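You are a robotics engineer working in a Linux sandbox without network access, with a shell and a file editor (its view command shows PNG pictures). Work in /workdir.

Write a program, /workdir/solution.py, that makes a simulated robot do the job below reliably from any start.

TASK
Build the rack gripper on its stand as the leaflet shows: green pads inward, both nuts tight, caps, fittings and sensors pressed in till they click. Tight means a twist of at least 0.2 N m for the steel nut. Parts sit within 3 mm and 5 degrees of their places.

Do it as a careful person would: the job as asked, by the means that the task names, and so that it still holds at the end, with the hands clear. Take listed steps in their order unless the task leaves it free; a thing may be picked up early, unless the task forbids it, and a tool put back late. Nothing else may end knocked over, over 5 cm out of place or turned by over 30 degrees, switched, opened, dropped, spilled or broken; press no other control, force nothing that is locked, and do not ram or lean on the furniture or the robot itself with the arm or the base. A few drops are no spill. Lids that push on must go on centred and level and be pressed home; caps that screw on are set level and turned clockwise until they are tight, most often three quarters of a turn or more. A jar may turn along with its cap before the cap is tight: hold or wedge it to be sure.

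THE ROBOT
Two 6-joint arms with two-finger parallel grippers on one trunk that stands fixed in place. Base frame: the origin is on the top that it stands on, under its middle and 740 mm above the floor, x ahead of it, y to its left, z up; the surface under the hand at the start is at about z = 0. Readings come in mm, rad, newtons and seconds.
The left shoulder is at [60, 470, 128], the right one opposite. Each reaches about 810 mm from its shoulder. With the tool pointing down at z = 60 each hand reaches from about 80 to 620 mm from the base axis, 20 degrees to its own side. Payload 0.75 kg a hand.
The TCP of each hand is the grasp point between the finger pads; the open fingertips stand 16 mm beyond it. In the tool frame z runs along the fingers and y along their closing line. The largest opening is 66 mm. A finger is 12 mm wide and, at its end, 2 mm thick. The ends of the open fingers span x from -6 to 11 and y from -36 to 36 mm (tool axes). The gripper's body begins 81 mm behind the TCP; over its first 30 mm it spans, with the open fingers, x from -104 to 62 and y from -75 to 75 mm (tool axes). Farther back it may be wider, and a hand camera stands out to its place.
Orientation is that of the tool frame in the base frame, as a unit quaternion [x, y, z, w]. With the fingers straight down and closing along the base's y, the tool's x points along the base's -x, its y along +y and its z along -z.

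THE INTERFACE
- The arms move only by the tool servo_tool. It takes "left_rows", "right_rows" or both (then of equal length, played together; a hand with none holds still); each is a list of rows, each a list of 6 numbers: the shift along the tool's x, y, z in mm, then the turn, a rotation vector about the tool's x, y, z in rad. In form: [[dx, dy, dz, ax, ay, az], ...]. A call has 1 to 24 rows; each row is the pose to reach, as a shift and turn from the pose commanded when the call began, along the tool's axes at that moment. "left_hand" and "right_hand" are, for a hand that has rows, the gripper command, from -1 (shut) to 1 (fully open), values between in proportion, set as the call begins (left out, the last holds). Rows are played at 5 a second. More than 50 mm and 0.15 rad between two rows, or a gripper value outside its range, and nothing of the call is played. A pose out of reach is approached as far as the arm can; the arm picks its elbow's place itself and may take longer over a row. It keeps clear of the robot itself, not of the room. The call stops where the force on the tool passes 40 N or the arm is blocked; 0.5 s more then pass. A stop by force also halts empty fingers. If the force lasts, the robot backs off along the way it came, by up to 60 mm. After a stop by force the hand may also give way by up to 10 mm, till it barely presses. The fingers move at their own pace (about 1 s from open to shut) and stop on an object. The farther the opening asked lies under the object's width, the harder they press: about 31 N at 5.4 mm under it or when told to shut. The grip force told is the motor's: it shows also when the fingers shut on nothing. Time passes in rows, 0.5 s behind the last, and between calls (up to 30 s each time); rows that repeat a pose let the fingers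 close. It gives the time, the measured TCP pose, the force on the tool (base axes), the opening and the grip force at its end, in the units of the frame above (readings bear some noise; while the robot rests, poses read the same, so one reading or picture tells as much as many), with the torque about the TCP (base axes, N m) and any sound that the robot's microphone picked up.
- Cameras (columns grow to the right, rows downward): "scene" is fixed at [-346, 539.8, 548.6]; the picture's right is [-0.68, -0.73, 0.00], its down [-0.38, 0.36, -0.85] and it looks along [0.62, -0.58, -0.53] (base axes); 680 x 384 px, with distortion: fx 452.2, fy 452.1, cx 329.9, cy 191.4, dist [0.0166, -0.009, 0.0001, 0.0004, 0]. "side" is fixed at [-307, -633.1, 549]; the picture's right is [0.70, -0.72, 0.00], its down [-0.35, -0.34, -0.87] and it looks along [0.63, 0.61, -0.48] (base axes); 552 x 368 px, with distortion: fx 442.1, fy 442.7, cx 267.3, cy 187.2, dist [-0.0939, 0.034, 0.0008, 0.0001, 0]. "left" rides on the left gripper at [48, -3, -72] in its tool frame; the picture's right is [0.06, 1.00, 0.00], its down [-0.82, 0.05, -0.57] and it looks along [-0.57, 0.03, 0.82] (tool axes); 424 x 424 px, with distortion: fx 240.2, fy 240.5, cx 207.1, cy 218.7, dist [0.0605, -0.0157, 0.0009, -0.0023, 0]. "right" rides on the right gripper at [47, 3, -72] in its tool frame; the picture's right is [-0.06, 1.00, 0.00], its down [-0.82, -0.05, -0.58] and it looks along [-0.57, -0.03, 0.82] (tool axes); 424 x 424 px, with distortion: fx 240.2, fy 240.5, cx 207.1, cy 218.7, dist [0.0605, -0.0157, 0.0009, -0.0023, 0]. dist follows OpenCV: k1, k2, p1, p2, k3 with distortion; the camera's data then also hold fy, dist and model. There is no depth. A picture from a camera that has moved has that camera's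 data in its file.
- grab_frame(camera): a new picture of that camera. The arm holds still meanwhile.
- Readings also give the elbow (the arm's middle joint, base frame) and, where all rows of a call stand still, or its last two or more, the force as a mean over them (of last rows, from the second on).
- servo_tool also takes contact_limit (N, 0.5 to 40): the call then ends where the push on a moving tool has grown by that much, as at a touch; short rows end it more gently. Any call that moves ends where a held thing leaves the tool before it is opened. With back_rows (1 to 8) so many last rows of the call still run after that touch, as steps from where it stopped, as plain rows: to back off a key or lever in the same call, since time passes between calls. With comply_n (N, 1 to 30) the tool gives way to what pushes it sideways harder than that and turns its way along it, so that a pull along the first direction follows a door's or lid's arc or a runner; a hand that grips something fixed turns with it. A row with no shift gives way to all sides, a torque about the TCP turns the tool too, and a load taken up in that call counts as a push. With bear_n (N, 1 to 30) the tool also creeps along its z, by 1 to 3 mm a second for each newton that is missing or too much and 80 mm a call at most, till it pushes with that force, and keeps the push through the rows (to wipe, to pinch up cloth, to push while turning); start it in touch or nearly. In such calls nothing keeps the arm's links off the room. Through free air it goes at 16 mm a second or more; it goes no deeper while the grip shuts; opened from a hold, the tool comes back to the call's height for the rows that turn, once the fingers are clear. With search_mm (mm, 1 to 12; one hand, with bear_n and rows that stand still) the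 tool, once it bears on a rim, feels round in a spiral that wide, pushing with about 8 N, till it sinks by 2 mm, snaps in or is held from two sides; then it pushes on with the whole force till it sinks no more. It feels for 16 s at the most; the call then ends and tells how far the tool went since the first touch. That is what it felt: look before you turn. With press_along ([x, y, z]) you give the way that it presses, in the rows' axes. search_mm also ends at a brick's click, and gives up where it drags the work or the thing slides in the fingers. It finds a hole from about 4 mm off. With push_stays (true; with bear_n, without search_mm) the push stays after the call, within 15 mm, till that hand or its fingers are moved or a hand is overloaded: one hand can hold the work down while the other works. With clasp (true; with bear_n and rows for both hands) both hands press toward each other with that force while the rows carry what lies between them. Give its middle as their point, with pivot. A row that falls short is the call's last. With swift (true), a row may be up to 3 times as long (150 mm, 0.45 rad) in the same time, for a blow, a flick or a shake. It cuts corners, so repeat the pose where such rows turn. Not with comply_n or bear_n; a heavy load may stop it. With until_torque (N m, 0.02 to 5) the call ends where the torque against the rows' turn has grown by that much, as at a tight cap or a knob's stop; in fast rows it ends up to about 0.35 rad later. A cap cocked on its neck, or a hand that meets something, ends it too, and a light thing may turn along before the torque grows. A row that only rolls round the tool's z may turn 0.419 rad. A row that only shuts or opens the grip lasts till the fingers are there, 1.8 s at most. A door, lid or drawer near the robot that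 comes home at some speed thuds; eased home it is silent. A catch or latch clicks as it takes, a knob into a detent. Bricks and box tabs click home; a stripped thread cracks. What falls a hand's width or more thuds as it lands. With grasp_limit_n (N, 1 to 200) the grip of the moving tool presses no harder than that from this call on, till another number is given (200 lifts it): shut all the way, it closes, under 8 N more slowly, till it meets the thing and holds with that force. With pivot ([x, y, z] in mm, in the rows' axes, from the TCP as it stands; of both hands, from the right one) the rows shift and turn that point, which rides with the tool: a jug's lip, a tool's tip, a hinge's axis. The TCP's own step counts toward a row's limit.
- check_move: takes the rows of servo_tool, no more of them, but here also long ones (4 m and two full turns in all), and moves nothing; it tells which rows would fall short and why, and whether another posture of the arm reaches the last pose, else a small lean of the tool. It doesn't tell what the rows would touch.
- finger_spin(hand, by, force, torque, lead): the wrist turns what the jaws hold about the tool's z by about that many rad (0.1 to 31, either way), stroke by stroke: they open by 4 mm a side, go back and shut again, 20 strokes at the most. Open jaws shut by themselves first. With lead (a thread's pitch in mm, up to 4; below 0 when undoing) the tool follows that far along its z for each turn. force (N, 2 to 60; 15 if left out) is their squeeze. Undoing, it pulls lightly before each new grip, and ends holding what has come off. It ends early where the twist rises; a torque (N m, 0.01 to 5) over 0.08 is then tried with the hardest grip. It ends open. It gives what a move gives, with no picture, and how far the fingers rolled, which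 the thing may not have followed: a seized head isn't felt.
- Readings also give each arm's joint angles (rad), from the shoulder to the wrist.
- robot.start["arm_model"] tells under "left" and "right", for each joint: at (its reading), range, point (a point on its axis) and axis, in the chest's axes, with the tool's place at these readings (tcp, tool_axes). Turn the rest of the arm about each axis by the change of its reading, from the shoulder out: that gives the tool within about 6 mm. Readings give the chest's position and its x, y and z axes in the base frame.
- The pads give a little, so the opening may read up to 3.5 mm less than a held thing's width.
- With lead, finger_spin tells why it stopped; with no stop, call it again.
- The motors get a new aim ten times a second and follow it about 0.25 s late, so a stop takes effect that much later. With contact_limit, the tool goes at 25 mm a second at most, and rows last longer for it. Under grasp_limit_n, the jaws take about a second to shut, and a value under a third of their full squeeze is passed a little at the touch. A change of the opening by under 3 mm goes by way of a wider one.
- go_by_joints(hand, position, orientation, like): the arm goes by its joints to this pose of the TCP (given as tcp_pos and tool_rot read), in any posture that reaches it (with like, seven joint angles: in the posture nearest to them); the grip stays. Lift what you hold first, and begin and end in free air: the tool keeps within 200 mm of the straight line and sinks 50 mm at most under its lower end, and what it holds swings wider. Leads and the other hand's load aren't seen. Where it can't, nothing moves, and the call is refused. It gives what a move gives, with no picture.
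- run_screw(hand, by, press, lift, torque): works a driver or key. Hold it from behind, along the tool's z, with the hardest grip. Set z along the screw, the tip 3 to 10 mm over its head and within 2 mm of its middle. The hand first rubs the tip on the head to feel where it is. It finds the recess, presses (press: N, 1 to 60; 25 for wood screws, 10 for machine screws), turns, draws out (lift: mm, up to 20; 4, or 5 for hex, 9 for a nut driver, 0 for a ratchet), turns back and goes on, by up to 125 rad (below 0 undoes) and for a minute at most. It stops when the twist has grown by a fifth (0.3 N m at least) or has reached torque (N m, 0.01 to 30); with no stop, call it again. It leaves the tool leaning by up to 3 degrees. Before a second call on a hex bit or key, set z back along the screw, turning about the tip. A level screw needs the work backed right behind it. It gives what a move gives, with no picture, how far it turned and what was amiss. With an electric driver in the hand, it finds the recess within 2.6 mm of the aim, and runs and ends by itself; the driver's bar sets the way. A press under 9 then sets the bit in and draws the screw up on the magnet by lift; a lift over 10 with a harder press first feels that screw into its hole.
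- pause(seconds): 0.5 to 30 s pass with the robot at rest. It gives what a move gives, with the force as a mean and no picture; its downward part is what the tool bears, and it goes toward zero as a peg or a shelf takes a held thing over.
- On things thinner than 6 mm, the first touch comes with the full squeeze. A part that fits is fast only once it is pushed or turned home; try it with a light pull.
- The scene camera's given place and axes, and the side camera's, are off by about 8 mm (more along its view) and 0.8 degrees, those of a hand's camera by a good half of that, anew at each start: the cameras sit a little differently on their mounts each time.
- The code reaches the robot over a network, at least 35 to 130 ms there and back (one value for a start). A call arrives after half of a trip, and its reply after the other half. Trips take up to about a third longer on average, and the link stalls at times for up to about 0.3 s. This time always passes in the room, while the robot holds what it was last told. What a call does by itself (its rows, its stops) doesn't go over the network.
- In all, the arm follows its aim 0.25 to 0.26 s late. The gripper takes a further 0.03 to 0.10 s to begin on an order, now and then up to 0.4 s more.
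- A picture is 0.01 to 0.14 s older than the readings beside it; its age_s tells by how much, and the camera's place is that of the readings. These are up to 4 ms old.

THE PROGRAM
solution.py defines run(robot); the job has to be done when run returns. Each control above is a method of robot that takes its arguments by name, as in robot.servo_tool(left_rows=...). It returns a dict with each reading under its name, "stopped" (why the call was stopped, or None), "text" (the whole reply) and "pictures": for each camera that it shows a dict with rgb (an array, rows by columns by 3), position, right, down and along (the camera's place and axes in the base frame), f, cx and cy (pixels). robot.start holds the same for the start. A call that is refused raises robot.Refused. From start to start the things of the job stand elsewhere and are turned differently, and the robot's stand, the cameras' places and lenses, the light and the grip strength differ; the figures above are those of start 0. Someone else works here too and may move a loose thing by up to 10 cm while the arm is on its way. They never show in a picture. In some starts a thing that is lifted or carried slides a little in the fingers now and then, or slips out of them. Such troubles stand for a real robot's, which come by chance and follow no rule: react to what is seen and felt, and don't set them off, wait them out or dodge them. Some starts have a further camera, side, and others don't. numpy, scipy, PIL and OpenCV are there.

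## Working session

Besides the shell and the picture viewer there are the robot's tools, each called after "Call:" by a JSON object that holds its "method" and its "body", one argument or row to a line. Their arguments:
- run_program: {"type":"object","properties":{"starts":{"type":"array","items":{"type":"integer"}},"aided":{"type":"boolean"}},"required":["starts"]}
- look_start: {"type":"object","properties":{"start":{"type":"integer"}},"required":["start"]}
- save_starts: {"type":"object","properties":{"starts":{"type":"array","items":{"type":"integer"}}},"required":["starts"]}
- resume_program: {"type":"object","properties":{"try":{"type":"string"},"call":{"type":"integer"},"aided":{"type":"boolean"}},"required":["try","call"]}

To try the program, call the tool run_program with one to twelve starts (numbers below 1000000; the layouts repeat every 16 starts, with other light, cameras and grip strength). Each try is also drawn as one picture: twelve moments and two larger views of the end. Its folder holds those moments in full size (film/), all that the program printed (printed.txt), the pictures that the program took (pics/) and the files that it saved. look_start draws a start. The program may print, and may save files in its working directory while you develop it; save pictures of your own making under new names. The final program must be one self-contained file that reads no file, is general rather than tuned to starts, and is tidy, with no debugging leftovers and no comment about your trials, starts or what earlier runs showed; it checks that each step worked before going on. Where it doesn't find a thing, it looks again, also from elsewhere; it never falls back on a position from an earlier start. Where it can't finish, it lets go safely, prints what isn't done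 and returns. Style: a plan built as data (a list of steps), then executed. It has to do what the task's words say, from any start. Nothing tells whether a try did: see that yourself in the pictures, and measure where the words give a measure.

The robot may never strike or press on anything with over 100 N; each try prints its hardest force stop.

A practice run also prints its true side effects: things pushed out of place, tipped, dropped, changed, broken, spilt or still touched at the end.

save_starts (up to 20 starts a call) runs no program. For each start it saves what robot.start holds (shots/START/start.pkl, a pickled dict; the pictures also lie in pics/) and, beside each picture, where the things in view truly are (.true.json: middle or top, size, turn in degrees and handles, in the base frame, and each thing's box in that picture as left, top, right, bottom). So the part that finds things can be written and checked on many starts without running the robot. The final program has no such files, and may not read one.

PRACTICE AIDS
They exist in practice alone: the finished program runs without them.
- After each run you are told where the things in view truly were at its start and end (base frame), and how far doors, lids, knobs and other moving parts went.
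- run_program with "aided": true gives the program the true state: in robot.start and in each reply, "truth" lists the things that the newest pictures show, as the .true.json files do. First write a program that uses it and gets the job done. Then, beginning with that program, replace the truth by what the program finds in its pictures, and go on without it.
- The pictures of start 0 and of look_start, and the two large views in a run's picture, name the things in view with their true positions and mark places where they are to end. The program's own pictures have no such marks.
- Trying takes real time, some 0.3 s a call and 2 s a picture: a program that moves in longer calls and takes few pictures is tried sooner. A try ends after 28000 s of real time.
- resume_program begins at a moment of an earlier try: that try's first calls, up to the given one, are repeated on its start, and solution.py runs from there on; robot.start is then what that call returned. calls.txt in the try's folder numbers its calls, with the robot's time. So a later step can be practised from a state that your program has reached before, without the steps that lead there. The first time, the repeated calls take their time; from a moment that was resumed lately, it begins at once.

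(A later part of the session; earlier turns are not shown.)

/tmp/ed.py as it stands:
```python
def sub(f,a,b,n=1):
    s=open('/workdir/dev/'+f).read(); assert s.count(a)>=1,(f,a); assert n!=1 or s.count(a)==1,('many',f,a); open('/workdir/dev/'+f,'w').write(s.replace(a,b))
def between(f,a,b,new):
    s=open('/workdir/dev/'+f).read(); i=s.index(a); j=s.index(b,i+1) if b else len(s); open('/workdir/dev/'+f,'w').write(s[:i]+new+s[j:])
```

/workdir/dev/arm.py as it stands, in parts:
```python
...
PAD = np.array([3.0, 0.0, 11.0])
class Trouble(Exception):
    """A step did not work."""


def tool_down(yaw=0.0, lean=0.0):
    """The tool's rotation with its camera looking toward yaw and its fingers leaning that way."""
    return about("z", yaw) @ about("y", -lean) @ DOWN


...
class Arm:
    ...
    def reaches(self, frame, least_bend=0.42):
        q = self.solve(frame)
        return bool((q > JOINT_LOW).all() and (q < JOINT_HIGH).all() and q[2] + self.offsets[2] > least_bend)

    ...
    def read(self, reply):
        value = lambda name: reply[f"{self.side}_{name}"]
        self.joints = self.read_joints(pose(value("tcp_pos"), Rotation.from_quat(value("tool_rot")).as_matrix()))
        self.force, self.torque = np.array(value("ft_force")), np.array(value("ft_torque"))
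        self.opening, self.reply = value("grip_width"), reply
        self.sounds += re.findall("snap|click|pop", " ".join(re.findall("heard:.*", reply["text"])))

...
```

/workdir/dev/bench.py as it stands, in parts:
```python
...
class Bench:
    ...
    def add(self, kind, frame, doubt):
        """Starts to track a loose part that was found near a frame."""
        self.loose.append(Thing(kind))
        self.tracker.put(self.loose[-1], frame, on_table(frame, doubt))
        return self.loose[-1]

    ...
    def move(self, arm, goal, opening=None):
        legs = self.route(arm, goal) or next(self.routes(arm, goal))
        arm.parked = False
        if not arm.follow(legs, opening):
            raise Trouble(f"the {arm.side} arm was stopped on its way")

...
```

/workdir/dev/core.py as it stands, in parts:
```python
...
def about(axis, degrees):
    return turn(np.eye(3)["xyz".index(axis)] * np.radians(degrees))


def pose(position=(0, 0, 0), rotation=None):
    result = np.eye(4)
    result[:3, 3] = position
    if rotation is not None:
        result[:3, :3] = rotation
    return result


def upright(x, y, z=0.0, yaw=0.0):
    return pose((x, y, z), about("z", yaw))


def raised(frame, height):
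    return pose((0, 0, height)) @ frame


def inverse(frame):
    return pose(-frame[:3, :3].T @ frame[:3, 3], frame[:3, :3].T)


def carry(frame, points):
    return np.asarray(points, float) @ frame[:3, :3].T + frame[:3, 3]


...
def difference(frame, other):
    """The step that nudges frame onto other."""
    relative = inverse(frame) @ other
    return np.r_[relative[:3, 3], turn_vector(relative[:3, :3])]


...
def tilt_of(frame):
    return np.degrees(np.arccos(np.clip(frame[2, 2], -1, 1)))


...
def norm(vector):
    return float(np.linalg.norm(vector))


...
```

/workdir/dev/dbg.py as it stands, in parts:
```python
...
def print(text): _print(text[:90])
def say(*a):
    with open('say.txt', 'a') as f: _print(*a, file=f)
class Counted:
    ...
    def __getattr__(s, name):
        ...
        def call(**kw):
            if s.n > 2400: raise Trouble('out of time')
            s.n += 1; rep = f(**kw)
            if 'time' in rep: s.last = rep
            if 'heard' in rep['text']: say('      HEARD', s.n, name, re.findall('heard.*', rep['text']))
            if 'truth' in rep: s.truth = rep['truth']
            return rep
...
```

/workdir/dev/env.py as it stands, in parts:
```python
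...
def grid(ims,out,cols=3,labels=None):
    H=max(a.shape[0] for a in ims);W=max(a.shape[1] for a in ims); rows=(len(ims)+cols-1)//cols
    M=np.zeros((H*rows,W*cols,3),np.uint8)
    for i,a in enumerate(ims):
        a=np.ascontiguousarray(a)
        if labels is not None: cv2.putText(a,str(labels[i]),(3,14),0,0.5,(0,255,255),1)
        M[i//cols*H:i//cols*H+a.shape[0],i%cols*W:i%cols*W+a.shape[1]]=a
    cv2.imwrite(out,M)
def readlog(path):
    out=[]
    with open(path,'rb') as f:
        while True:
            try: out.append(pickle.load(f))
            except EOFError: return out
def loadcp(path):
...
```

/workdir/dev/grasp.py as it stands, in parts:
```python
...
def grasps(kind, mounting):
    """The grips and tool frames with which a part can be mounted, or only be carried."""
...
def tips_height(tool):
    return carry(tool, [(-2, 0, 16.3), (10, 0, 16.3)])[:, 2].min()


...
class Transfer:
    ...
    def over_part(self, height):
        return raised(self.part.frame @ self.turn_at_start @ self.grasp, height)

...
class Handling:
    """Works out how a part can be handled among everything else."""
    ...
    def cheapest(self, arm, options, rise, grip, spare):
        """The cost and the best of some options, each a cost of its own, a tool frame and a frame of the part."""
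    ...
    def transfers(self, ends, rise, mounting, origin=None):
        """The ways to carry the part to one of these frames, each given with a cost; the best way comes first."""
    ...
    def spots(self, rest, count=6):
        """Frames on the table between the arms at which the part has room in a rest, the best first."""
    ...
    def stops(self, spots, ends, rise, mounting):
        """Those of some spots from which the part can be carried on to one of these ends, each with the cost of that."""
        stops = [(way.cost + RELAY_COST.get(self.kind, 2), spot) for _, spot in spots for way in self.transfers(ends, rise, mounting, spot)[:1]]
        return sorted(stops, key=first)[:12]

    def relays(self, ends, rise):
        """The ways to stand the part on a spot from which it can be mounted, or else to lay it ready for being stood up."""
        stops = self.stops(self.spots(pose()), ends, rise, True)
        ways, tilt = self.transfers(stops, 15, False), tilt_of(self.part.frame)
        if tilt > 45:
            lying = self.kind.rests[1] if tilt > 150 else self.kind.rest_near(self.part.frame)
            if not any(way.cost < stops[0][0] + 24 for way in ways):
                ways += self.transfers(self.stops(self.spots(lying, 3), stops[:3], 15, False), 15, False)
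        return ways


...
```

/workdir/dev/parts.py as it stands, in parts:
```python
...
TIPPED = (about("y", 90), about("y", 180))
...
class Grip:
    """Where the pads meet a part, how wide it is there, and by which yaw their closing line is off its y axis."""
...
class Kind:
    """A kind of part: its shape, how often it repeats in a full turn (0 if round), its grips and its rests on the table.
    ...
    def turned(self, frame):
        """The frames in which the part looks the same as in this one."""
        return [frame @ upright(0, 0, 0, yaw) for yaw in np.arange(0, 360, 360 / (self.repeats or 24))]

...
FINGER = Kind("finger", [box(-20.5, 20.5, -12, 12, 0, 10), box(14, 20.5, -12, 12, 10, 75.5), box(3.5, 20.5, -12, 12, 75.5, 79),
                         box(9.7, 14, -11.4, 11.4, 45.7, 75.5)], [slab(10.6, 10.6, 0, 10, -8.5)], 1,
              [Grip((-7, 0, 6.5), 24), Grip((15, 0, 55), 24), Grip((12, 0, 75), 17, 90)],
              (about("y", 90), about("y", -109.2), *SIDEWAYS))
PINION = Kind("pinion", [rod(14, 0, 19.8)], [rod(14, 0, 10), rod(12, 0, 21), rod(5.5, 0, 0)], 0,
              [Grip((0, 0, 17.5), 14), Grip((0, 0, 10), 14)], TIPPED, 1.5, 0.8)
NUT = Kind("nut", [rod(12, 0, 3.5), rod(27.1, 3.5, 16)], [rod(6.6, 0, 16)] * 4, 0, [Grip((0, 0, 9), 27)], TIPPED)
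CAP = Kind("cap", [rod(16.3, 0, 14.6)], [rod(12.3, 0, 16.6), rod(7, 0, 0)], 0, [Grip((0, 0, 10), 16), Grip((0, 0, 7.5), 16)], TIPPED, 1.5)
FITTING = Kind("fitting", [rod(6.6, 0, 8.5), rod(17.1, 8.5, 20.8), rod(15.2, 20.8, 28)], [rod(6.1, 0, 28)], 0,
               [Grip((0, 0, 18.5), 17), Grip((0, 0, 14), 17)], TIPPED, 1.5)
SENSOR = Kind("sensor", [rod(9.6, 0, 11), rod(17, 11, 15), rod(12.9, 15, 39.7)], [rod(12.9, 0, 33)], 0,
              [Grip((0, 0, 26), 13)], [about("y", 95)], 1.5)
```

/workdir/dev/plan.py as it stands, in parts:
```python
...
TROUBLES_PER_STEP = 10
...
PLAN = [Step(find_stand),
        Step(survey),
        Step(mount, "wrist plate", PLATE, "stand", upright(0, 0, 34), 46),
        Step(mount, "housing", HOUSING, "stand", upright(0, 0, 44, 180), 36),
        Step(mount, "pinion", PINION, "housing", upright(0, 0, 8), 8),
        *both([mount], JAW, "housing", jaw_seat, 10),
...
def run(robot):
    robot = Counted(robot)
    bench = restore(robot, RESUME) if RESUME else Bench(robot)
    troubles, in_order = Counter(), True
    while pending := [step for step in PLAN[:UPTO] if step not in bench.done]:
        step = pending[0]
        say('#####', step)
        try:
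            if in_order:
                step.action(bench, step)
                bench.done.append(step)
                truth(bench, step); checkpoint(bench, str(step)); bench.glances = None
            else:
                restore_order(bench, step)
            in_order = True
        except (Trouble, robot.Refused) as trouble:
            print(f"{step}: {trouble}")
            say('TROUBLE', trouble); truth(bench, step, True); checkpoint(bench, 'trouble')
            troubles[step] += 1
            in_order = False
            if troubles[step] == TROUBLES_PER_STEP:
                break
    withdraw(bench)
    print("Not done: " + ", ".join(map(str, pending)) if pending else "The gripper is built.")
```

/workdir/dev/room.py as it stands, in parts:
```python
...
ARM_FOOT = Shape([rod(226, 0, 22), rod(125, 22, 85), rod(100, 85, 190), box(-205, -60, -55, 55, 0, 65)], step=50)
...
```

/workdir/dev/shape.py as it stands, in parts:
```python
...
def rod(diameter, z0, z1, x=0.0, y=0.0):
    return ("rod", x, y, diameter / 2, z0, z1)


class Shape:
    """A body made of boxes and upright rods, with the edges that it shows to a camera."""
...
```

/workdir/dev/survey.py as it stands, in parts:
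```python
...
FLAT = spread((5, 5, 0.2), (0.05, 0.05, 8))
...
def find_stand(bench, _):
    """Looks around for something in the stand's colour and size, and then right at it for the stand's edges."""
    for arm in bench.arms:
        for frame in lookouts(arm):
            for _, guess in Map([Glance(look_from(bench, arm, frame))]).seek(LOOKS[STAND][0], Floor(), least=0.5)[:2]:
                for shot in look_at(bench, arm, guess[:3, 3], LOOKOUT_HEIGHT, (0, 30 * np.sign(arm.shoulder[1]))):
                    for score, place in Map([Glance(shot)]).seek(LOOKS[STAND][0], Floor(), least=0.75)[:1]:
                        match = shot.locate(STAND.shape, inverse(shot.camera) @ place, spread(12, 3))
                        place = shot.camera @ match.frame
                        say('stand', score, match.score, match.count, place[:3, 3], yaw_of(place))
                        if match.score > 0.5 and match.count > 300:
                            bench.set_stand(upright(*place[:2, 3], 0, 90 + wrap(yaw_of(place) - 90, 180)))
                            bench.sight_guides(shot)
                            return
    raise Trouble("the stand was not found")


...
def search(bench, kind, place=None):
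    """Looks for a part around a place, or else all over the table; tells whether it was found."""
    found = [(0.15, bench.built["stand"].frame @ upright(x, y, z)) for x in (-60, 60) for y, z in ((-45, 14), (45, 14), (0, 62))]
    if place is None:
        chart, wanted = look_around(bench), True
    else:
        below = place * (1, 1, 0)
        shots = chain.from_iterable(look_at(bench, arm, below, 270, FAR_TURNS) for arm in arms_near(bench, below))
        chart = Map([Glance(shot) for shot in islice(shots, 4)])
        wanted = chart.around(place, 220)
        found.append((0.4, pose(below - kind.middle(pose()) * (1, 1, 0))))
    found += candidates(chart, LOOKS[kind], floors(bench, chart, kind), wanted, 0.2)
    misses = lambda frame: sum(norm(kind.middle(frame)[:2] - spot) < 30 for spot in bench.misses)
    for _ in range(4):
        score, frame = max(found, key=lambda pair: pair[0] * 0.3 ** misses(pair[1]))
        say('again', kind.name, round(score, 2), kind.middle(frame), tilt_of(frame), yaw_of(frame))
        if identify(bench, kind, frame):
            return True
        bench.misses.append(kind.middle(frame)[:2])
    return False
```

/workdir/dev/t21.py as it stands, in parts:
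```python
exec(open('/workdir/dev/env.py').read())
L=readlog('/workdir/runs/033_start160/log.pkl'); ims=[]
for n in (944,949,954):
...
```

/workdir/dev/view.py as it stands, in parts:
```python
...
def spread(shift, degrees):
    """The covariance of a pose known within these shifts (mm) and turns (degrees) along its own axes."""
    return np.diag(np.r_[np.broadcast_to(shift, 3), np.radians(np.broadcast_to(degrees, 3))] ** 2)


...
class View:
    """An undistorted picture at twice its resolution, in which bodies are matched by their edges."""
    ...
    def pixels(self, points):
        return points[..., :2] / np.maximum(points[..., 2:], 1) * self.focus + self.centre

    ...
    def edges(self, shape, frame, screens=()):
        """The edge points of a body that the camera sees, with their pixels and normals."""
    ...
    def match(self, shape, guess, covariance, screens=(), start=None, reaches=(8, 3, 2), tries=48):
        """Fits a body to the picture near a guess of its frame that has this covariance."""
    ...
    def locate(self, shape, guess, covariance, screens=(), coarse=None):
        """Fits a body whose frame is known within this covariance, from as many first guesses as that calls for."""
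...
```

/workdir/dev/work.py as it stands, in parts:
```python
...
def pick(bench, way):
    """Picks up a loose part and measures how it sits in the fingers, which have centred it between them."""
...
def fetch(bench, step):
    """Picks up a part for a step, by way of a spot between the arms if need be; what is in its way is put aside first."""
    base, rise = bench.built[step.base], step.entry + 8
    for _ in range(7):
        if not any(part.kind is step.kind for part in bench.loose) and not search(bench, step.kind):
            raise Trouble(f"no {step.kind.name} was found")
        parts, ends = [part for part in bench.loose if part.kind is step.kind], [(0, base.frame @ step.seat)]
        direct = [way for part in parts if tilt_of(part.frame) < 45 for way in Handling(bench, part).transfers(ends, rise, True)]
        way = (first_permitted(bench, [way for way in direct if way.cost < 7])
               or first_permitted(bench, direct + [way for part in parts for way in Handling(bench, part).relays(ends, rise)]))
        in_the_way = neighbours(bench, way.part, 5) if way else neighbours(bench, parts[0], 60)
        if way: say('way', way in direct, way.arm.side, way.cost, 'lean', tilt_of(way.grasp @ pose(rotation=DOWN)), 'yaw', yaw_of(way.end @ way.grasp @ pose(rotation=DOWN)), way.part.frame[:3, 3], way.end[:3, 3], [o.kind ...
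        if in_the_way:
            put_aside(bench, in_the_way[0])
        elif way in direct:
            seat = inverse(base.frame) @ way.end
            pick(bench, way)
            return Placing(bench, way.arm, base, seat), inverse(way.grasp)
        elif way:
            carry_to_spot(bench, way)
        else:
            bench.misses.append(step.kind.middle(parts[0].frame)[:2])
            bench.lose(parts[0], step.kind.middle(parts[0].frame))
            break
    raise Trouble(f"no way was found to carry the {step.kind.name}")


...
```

View /workdir/v/o.png

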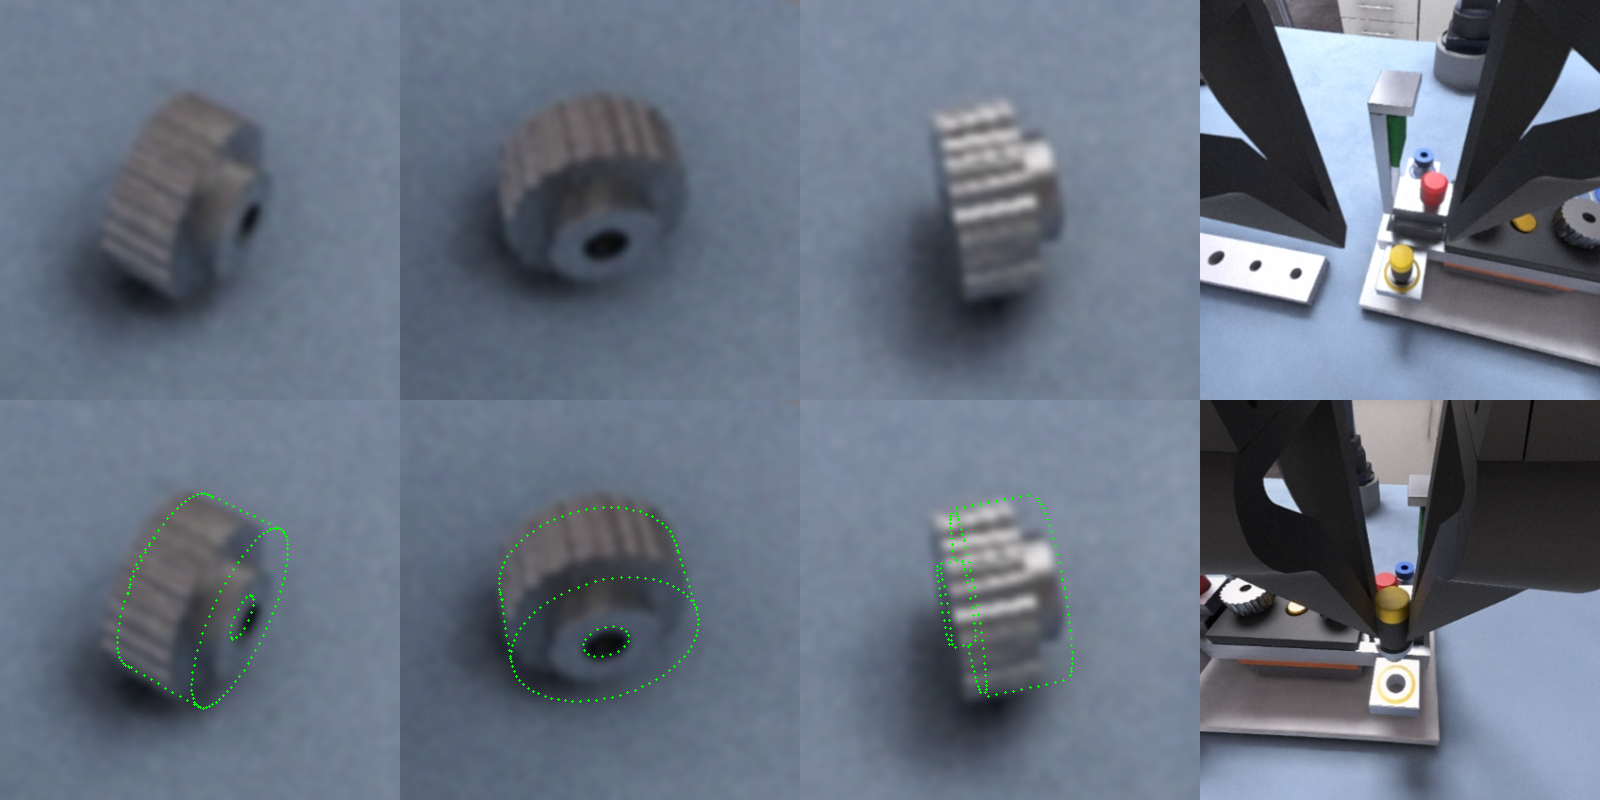

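```bash
cd /workdir; cat > dev/t22.py <<'EOF'
exec(open('/workdir/dev/env.py').read())
L=readlog('/workdir/runs/033_start160/log.pkl')
P=[[e for e in L if e['tag']=='pic' and e['n']==n][0] for n in (944,949,954)]; V=[View(p['pic']) for p in P]
def fit(h,d,D,H=16):
    sh=Shape([rod(d,0,h),rod(D,h,H)],[rod(6.6,0,H),rod(6.6,0,0)],2.0); out=[]
    for p,v in zip(P,V):
        cam=p['tool']@p['mount']; R=about('y',90)
        fr=upright(296.1,-491.2,0,-42)@pose((-8,0,D/2),R)
        out.append(v.locate(sh,inverse(cam)@fr,spread(2,4)).score)
    return np.array(out)
res=[(fit(h,d,D).mean(),h,d,D) for h in (5,5.5,6,6.5,7) for d in (12,13,14,15) for D in (26.4,27.1,27.8)]
for r in sorted(res)[::-1][:8]: print(r,fit(*r[1:]))
L=readlog('/workdir/runs/033_start165/log.pkl'); ims=[]
for p in [e for e in L if e['tag']=='pic' and 544<e['n']<1030]:
    cam=p['tool']@p['mount']; s=carry(inverse(cam),[90,-372,14.]); v=View(p['pic']); uv=v.pixels(s).astype(int)
    if s[2]>0 and (uv>30).all() and (uv<394).all():
        a=np.clip(v.rgb,0,255).astype(np.uint8)[:,:,::-1].copy(); cv2.circle(a,tuple(uv),22,(0,255,0),1)
        for u in v.edges(ARM_FOOT if 0 else Shape([rod(226,0,22)],step=10),inverse(cam)@upright(60,-470))[1]: cv2.circle(a,tuple(u.astype(int)),1,(0,0,255),-1)
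        ims.append((s[2],p['n'],(255*(a[::-1,::-1]/255.)**0.7).astype(np.uint8)))
ims.sort(key=first); print([(round(i[0]),i[1]) for i in ims]); grid([cv2.resize(i[2],None,fx=1.5,fy=1.5) for i in ims[:2]],'/workdir/v/o.png',2)
EOF
python3 dev/t22.py
```

```text
(np.float64(0.4310313181809253), 5, 15, 26.4) [0.39 0.47 0.44]
(np.float64(0.42801028117589746), 5, 15, 27.1) [0.39 0.46 0.43]
(np.float64(0.4172141166473866), 5, 14, 26.4) [0.39 0.42 0.45]
(np.float64(0.4149650736293349), 5, 14, 27.1) [0.39 0.42 0.44]
(np.float64(0.4083139866651732), 5.5, 15, 27.1) [0.37 0.45 0.41]
(np.float64(0.40732227095533496), 5, 15, 27.8) [0.37 0.44 0.41]
(np.float64(0.4056146322633123), 5, 13, 26.4) [0.38 0.4  0.44]
(np.float64(0.4056071978367069), 5.5, 15, 26.4) [0.36 0.44 0.41]
[(377, 954), (403, 701), (413, 697), (422, 718), (442, 940), (483, 879), (531, 871), (565, 823), (648, 867), (656, 875)]
```

View /workdir/v/o.png

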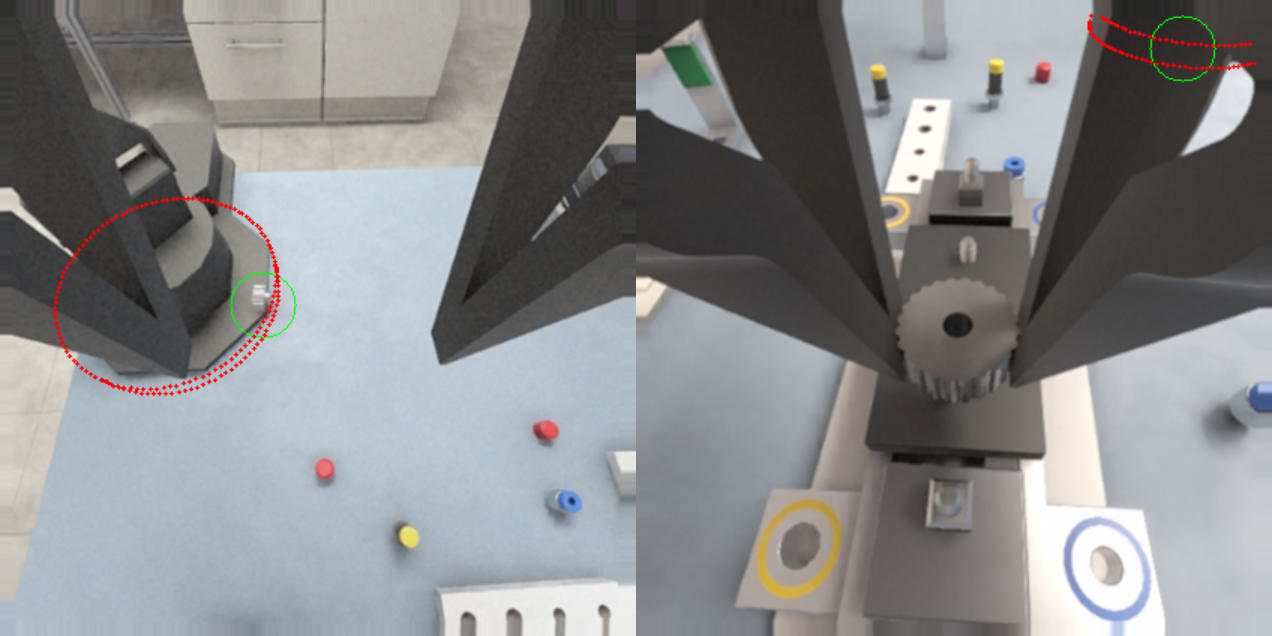

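```bash
cd /workdir; cat > dev/t23.py <<'EOF'
exec(open('/workdir/dev/env.py').read())
L=readlog('/workdir/runs/033_start160/log.pkl')
P=[[e for e in L if e['tag']=='pic' and e['n']==n][0] for n in (944,949,954)]; V=[View(p['pic']) for p in P]
def shape(h,d,D,H=16,m=4): return Shape([rod(d,0,h),rod(D,h,H)],[rod(6.6,0,H)]*m+[rod(6.6,0,0)]*m,2.0)
def fit(*a):
    sh=shape(*a); out=[]
    for p,v in zip(P,V):
        cam=p['tool']@p['mount']; fr=upright(296.1,-491.2,0,-42)@pose((-8,0,13.5),about('y',90))
        out.append(v.locate(sh,inverse(cam)@fr,spread(2,4)).score)
    return np.array(out)
res=[(fit(h,d,D).mean(),h,d,D) for h in (4,4.5,5,5.5) for d in (14,15,16,17) for D in (26.4,27.1)]
for r in sorted(res)[::-1][:5]: print(r,fit(*r[1:]))
cases=[]
for run in ('160','156','159','162','166'):
    L=readlog(f'/workdir/runs/033_start{run}/log.pkl'); pics={e['n']:e for e in L if e['tag']=='pic'}; seen=set()
    for e in L:
        if e['tag']=='match' and e['kind']=='nut' and e['score']>0.33 and e['n'] in pics and e['n'] not in seen and e['n']<800:
            seen.add(e['n']); v=View(pics[e['n']]['pic']); v.free=np.unpackbits(e['free'])[:424*424].reshape(424,424)>0
            cases.append((v,e))
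cases=cases[::3]; print(len(cases))
for a in ((3.5,12,27.1),(5,15,27.1),(4.5,15,27.1),(5,16,27.1),(5,15,26.6),(5.5,15,27.1)):
    sh=shape(*a); M=[(v.match(sh,e['frame'],spread(0.7,0.5),[(getattr(globals()[k],'shape',globals()[k]),f,g) for k,f,g in e['screens']],reaches=(4,3,2)),e) for v,e in cases]
    print(a,[np.round([np.mean([m.score for m,e in M if e['held']==h]),np.mean([difference(e['frame'],m.frame)[2] for m,e in M if e['held']==h])],3) for h in (False,True)])
EOF
python3 dev/t23.py; cat dev/x7.py
```

```text
(np.float64(0.48665808042666564), 5, 16, 26.4) [0.46 0.58 0.42]
(np.float64(0.4866258878740662), 5, 15, 26.4) [0.46 0.56 0.44]
(np.float64(0.48605559052177294), 5, 16, 27.1) [0.46 0.58 0.42]
(np.float64(0.4836010229862986), 5, 15, 27.1) [0.46 0.55 0.44]
(np.float64(0.4782818533220048), 4.5, 16, 27.1) [0.43 0.57 0.43]
56
(3.5, 12, 27.1) [array([ 0.55, -0.19]), array([ 0.53, -0.08])]
(5, 15, 27.1) [array([ 0.56, -0.07]), array([0.54, 0.11])]
(4.5, 15, 27.1) [array([ 0.56, -0.12]), array([0.54, 0.06])]
(5, 16, 27.1) [array([ 0.56, -0.07]), array([0.54, 0.11])]
(5, 15, 26.6) [array([0.55, 0.77]), array([0.55, 0.53])]
(5.5, 15, 27.1) [array([ 0.56, -0.02]), array([0.54, 0.18])]
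def ready(bench, step, part):
    """like fetch, but stops when the part could be mounted directly"""
    housing = bench.built['stand'].frame @ upright(0, 0, 44, 180)
    base = bench.built['stand'].frame if step.base == 'stand' else housing if step.base == 'housing' else housing @ jaw_seat(1) if 'jaw' in step.base else housing @ jaw_seat(1) @ FINGER_SEAT
    rise = step.entry + 8
    for _ in range(5):
        parts, ends = [p for p in bench.loose if p.kind is step.kind and p is not part], [(0, base @ step.seat)]
        if not parts:
            if not search(bench, step.kind): raise Trouble('none found')
            continue
        if tilt_of(parts[0].frame) < 20: return True
        t0 = time.process_time()
        way = first_permitted(bench, Handling(bench, parts[0]).relays(ends, rise))
        in_the_way = neighbours(bench, way.part, 5) if way else neighbours(bench, parts[0], 60)
        if way: say('way', False, way.arm.side, way.cost, 'lean', tilt_of(way.grasp @ pose(rotation=DOWN)), 'tilts', tilt_of(way.part.frame), tilt_of(way.end), way.part.frame[:3, 3], way.end[:3, 3], [o.kind.name for o in in_the_way], 'cpu', time.process_time() - t0)
        if in_the_way: put_aside(bench, in_the_way[0])
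        elif way: carry_to_spot(bench, way)
        else: raise Trouble('no way')
    raise Trouble('too many relays')
def run(robot):
    robot = Counted(robot); b = restore(robot, RESUME) if RESUME else Bench(robot)
    rnd = np.random.default_rng(int(abs(robot.start['left_tcp_pos'][0]) * 10))
    if not RESUME:
        find_stand(b, None); survey(b, None); b.glances = None; b.done = PLAN[:2]; checkpoint(b, 'survey')
    for kind in DROPS:
        step = [s for s in PLAN if s.kind is kind][-1 if kind is not JAW else 1]
        say('##### drop', kind.name)
        parts = [p for p in b.loose if p.kind is kind]
        if not parts: continue
        part, other = parts[0], (parts + [None])[1]
        try:
            way = first_permitted(b, Handling(b, part).transfers([(0, part.frame)], 15, True))
            pick(b, way); arm = way.arm
            high = rnd.choice([0, 100, 100])
            if high: arm.rise(high)
            arm.load = None
            arm.play([arm.aim] + arm.rows([arm.aim, arm.solve(pose((rnd.uniform(-20, 20), rnd.uniform(-20, 20), 5)) @ arm.tool() @ pose(rotation=about('y', rnd.uniform(-15, 15))))], 12), way.grip.opening(10))
            arm.load = part
            say('way dropped', high); truth(b, step, True)
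        except Trouble as t:
            say('TROUBLE', t)
        res = None
        for attempt in range(3):
            try:
                empty_hands(b)
                while b.lost: search(b, *b.lost.pop())
                checkpoint(b, 'trouble')
                res = ready(b, step, other); break
            except (Trouble, robot.Refused) as t:
                say('TROUBLE', t); truth(b, step, True); checkpoint(b, 'trouble')
        truth(b, step, True); print(f'{kind.name} {res} {robot.last["time"]}')
    withdraw(b)
DROPS = [SENSOR, FITTING, CAP, FINGER, PINION, NUT]
```

```bash
cd /workdir/dev; python3 - <<'EOF'
exec(open('/tmp/ed.py').read())
sub('parts.py','NUT = Kind("nut", [rod(12, 0, 3.5), rod(27.1, 3.5, 16)], [rod(6.6, 0, 16)] * 4, 0, [Grip((0, 0, 9), 27)], TIPPED)',
 'NUT = Kind("nut", [rod(15.4, 0, 5), rod(27.1, 5, 16)], [rod(6.6, 0, 0), rod(6.6, 0, 16)] * 4, 0, [Grip((0, 0, 9), 27)], TIPPED, share=0.9)')
EOF
cat > t24.py <<'EOF'
exec(open('/workdir/dev/env.py').read())
b=loadcp('033_start160/cp_701.pkl')
step=[s for s in PLAN if s.action is start_on_its_stud][1]
for a in b.arms:
    if a.load: b.loose.remove(a.load); a.load=None
ends=[(0,b.built['stand'].frame@step.seat)]
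for xy in ((296,-491),(200,-100),(500,-350),(150,-330)):
  for rest,yaws in ((NUT.rests[1],(-42,0,48,90,138,180,228,270)),(NUT.rests[2],(0,))):
    out=[]
    for yaw in yaws:
        p=b.add(NUT,upright(*xy,0,yaw)@rest,FLAT); t0=time.time()
        w=sorted(Handling(b,p).relays(ends,18),key=lambda w:w.cost)[:1]
        out.append([(yaw,w.arm.side[0],round(w.cost),round(180-tilt_of(w.over_part(0))),round(180-tilt_of(w.end@w.grasp)),round(tilt_of(w.end)),round(time.time()-t0)) for w in w]); b.loose.remove(p)
    print(xy,out,flush=True)
EOF
timeout 280 python3 t24.py
```

```text
(296, -491) [[(-42, 'r', 28, 40, 50, 0, 5)], [(0, 'r', 28, 42, 50, 0, 5)], [(48, 'r', 22, 40, 50, 0, 6)], [(90, 'r', 22, 40, 50, 0, 5)], [(138, 'r', 22, 45, 45, 0, 5)], [(180, 'r', 28, 15, 0, 90, 30)], [(228, 'r', 28, 40, 50, 0, 6)], [(270, 'r', 28, 40, 50, 0, 6)]]
(296, -491) [[]]
(200, -100) [[(-42, 'r', 26, 0, 0, 90, 25)], [(0, 'r', 26, 0, 0, 90, 25)], [(48, 'r', 26, 0, 0, 90, 30)], [(90, 'r', 23, 42, 50, 0, 5)], [(138, 'r', 27, 42, 50, 0, 5)], [(180, 'r', 22, 40, 50, 0, 7)], [(228, 'r', 22, 50, 40, 0, 5)], [(270, 'r', 27, 45, 45, 0, 4)]]
(200, -100) [[(0, 'l', 46, 40, 50, 90, 30)]]
(500, -350) [[(-42, 'r', 22, 40, 50, 0, 5)], [(0, 'r', 26, 42, 50, 0, 4)], [(48, 'r', 24, 42, 50, 0, 4)], [(90, 'r', 22, 50, 40, 0, 5)], [(138, 'r', 22, 45, 45, 0, 5)], [(180, 'r', 24, 42, 50, 0, 4)], [(228, 'r', 22, 50, 40, 0, 5)], [(270, 'r', 22, 40, 50, 0, 5)]]
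```

```bash
cd /workdir/dev; cat > t25.py <<'EOF'
exec(open('/workdir/dev/env.py').read())
b=loadcp('033_start160/cp_701.pkl')
for a in b.arms:
    if a.load: b.loose.remove(a.load); a.load=None
for xy in ((296,-491),(500,-350)):
    p=b.add(NUT,upright(*xy)@NUT.rests[2],FLAT); h=Handling(b,p); arm=b.arms[1]
    ends=h.ends(h.spots(NUT.rests[1],3))
    for grip,g in grasps(NUT,False):
        starts=NUT.turned(p.frame); lifts=[max(1-tips_height(s@g),0) for s in starts]
        if (starts[0]@g)[2,2]>-0.42: continue
        c,tool,s=h.cheapest(arm,[(0,raised(s@g,l),s) for s,l in zip(starts,lifts) if l<3.5],15,grip,16)
        e=h.cheapest(arm,[(0,f@inverse(s)@tool,f) for _,f in ends],15,grip,8)[0] if c<np.inf else None
        print(xy,round(np.degrees(np.arctan2(g[0,2],-g[2,2]))),'lift',round(lifts[0],1),'start',c,'end',e,'pad z',carry(starts[0]@g,PAD)[2].round(1))
    b.loose.remove(p)
EOF
timeout 100 python3 t25.py
```

```text
(296, -491) -140 lift 0.2 start 6.789409551276803 end inf pad z 9.4
(296, -491) -130 lift 2.2 start 10.480700068725362 end 6.974644736954263 pad z 7.6
(296, -491) -120 lift 3.9 start inf end None pad z 5.8
(296, -491) 120 lift 0 start inf end None pad z 11.0
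(296, -491) 130 lift 0 start inf end None pad z 12.1
(296, -491) 140 lift 0 start 6.5524832283027425 end 10.010876215638433 pad z 13.3
(296, -491) -135 lift 1.2 start 8.379741836163774 end 9.002630736271701 pad z 8.5
(296, -491) 135 lift 0 start inf end None pad z 12.7
(500, -350) -140 lift 0.2 start 6.789409551276803 end inf pad z 9.4
(500, -350) -130 lift 2.2 start 10.18561633902315 end 6.974644736954264 pad z 7.6
(500, -350) -120 lift 3.9 start inf end None pad z 5.8
(500, -350) 120 lift 0 start inf end None pad z 11.0
(500, -350) 130 lift 0 start inf end None pad z 12.1
(500, -350) 140 lift 0 start 6.5524832283027425 end 10.010876215638433 pad z 13.3
(500, -350) -135 lift 1.2 start 8.379741836163772 end 9.00263073627168 pad z 8.5
(500, -350) 135 lift 0 start inf end None pad z 12.7
```

```bash
cd /workdir/dev; python3 - <<'EOF'
exec(open('/tmp/ed.py').read())
sub('grasp.py','''                ways += self.transfers(self.stops(self.spots(lying, 3), stops[:3], 15, False), 15, False)
''','''                ways += self.transfers(self.stops(self.spots(lying, 3), stops[:3], 15, False), 15, False)
            ways = ways or self.transfers(self.spots(lying), 15, False)
''')
sub('arm.py','''    """A step did not work."""

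''','''    """A step did not work."""


class NotFound(Trouble):
    """A search of the whole table came to nothing."""

''')
sub('work.py','raise Trouble(f"no {step.kind.name} was found")','raise NotFound(f"no {step.kind.name} was found")')
sub('survey.py','raise Trouble("the stand was not found")','raise NotFound("the stand was not found")')
sub('plan.py','troubles[step] += 1','troubles[step] += 4 if isinstance(trouble, NotFound) else 1')
sub('plan.py','troubles[step] == TROUBLES_PER_STEP','troubles[step] >= TROUBLES_PER_STEP')
sub('survey.py','''    for _ in range(4):
        score, frame = max(found''','''    for _ in range(5 if place is None else 3):
        score, frame = max(found''')
sub('x7.py','high = rnd.choice([0, 100, 100])','high = rnd.choice([60, 100])')
sub('x7.py',"            arm.load = None\n","""            if rnd.random() < 0.6:
                tilted = arm.tool() @ pose(PAD, about('y', rnd.choice([-45, -35, 35]))) @ pose(-PAD)
                if arm.reaches(tilted): b.move(arm, tilted)
            arm.load = None
""")
sub('x7.py','DROPS = [SENSOR, FITTING, CAP, FINGER, PINION, NUT]','DROPS = [NUT, NUT, PINION]')
sub('x7.py',"        say('##### drop', kind.name)\n","        if robot.n > 420: break\n        say('##### drop', kind.name)\n")
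sub('x7.py',"        part, other = parts[0], (parts + [None])[1]\n","        parts.sort(key=lambda p: norm(p.frame[:2, 3] - (330, -200))); part, other = parts[0], (parts + [None])[1]\n        if tilt_of(part.frame) > 20: continue\n")
sub('x7.py',"            pick(b, way); arm","            if way is None: continue\n            pick(b, way); arm")
sub('dbg.py','s.n > 2400','s.n > 560')
EOF
./go.sh - 99 x7
```

```text
2261 /workdir/solution.py
```

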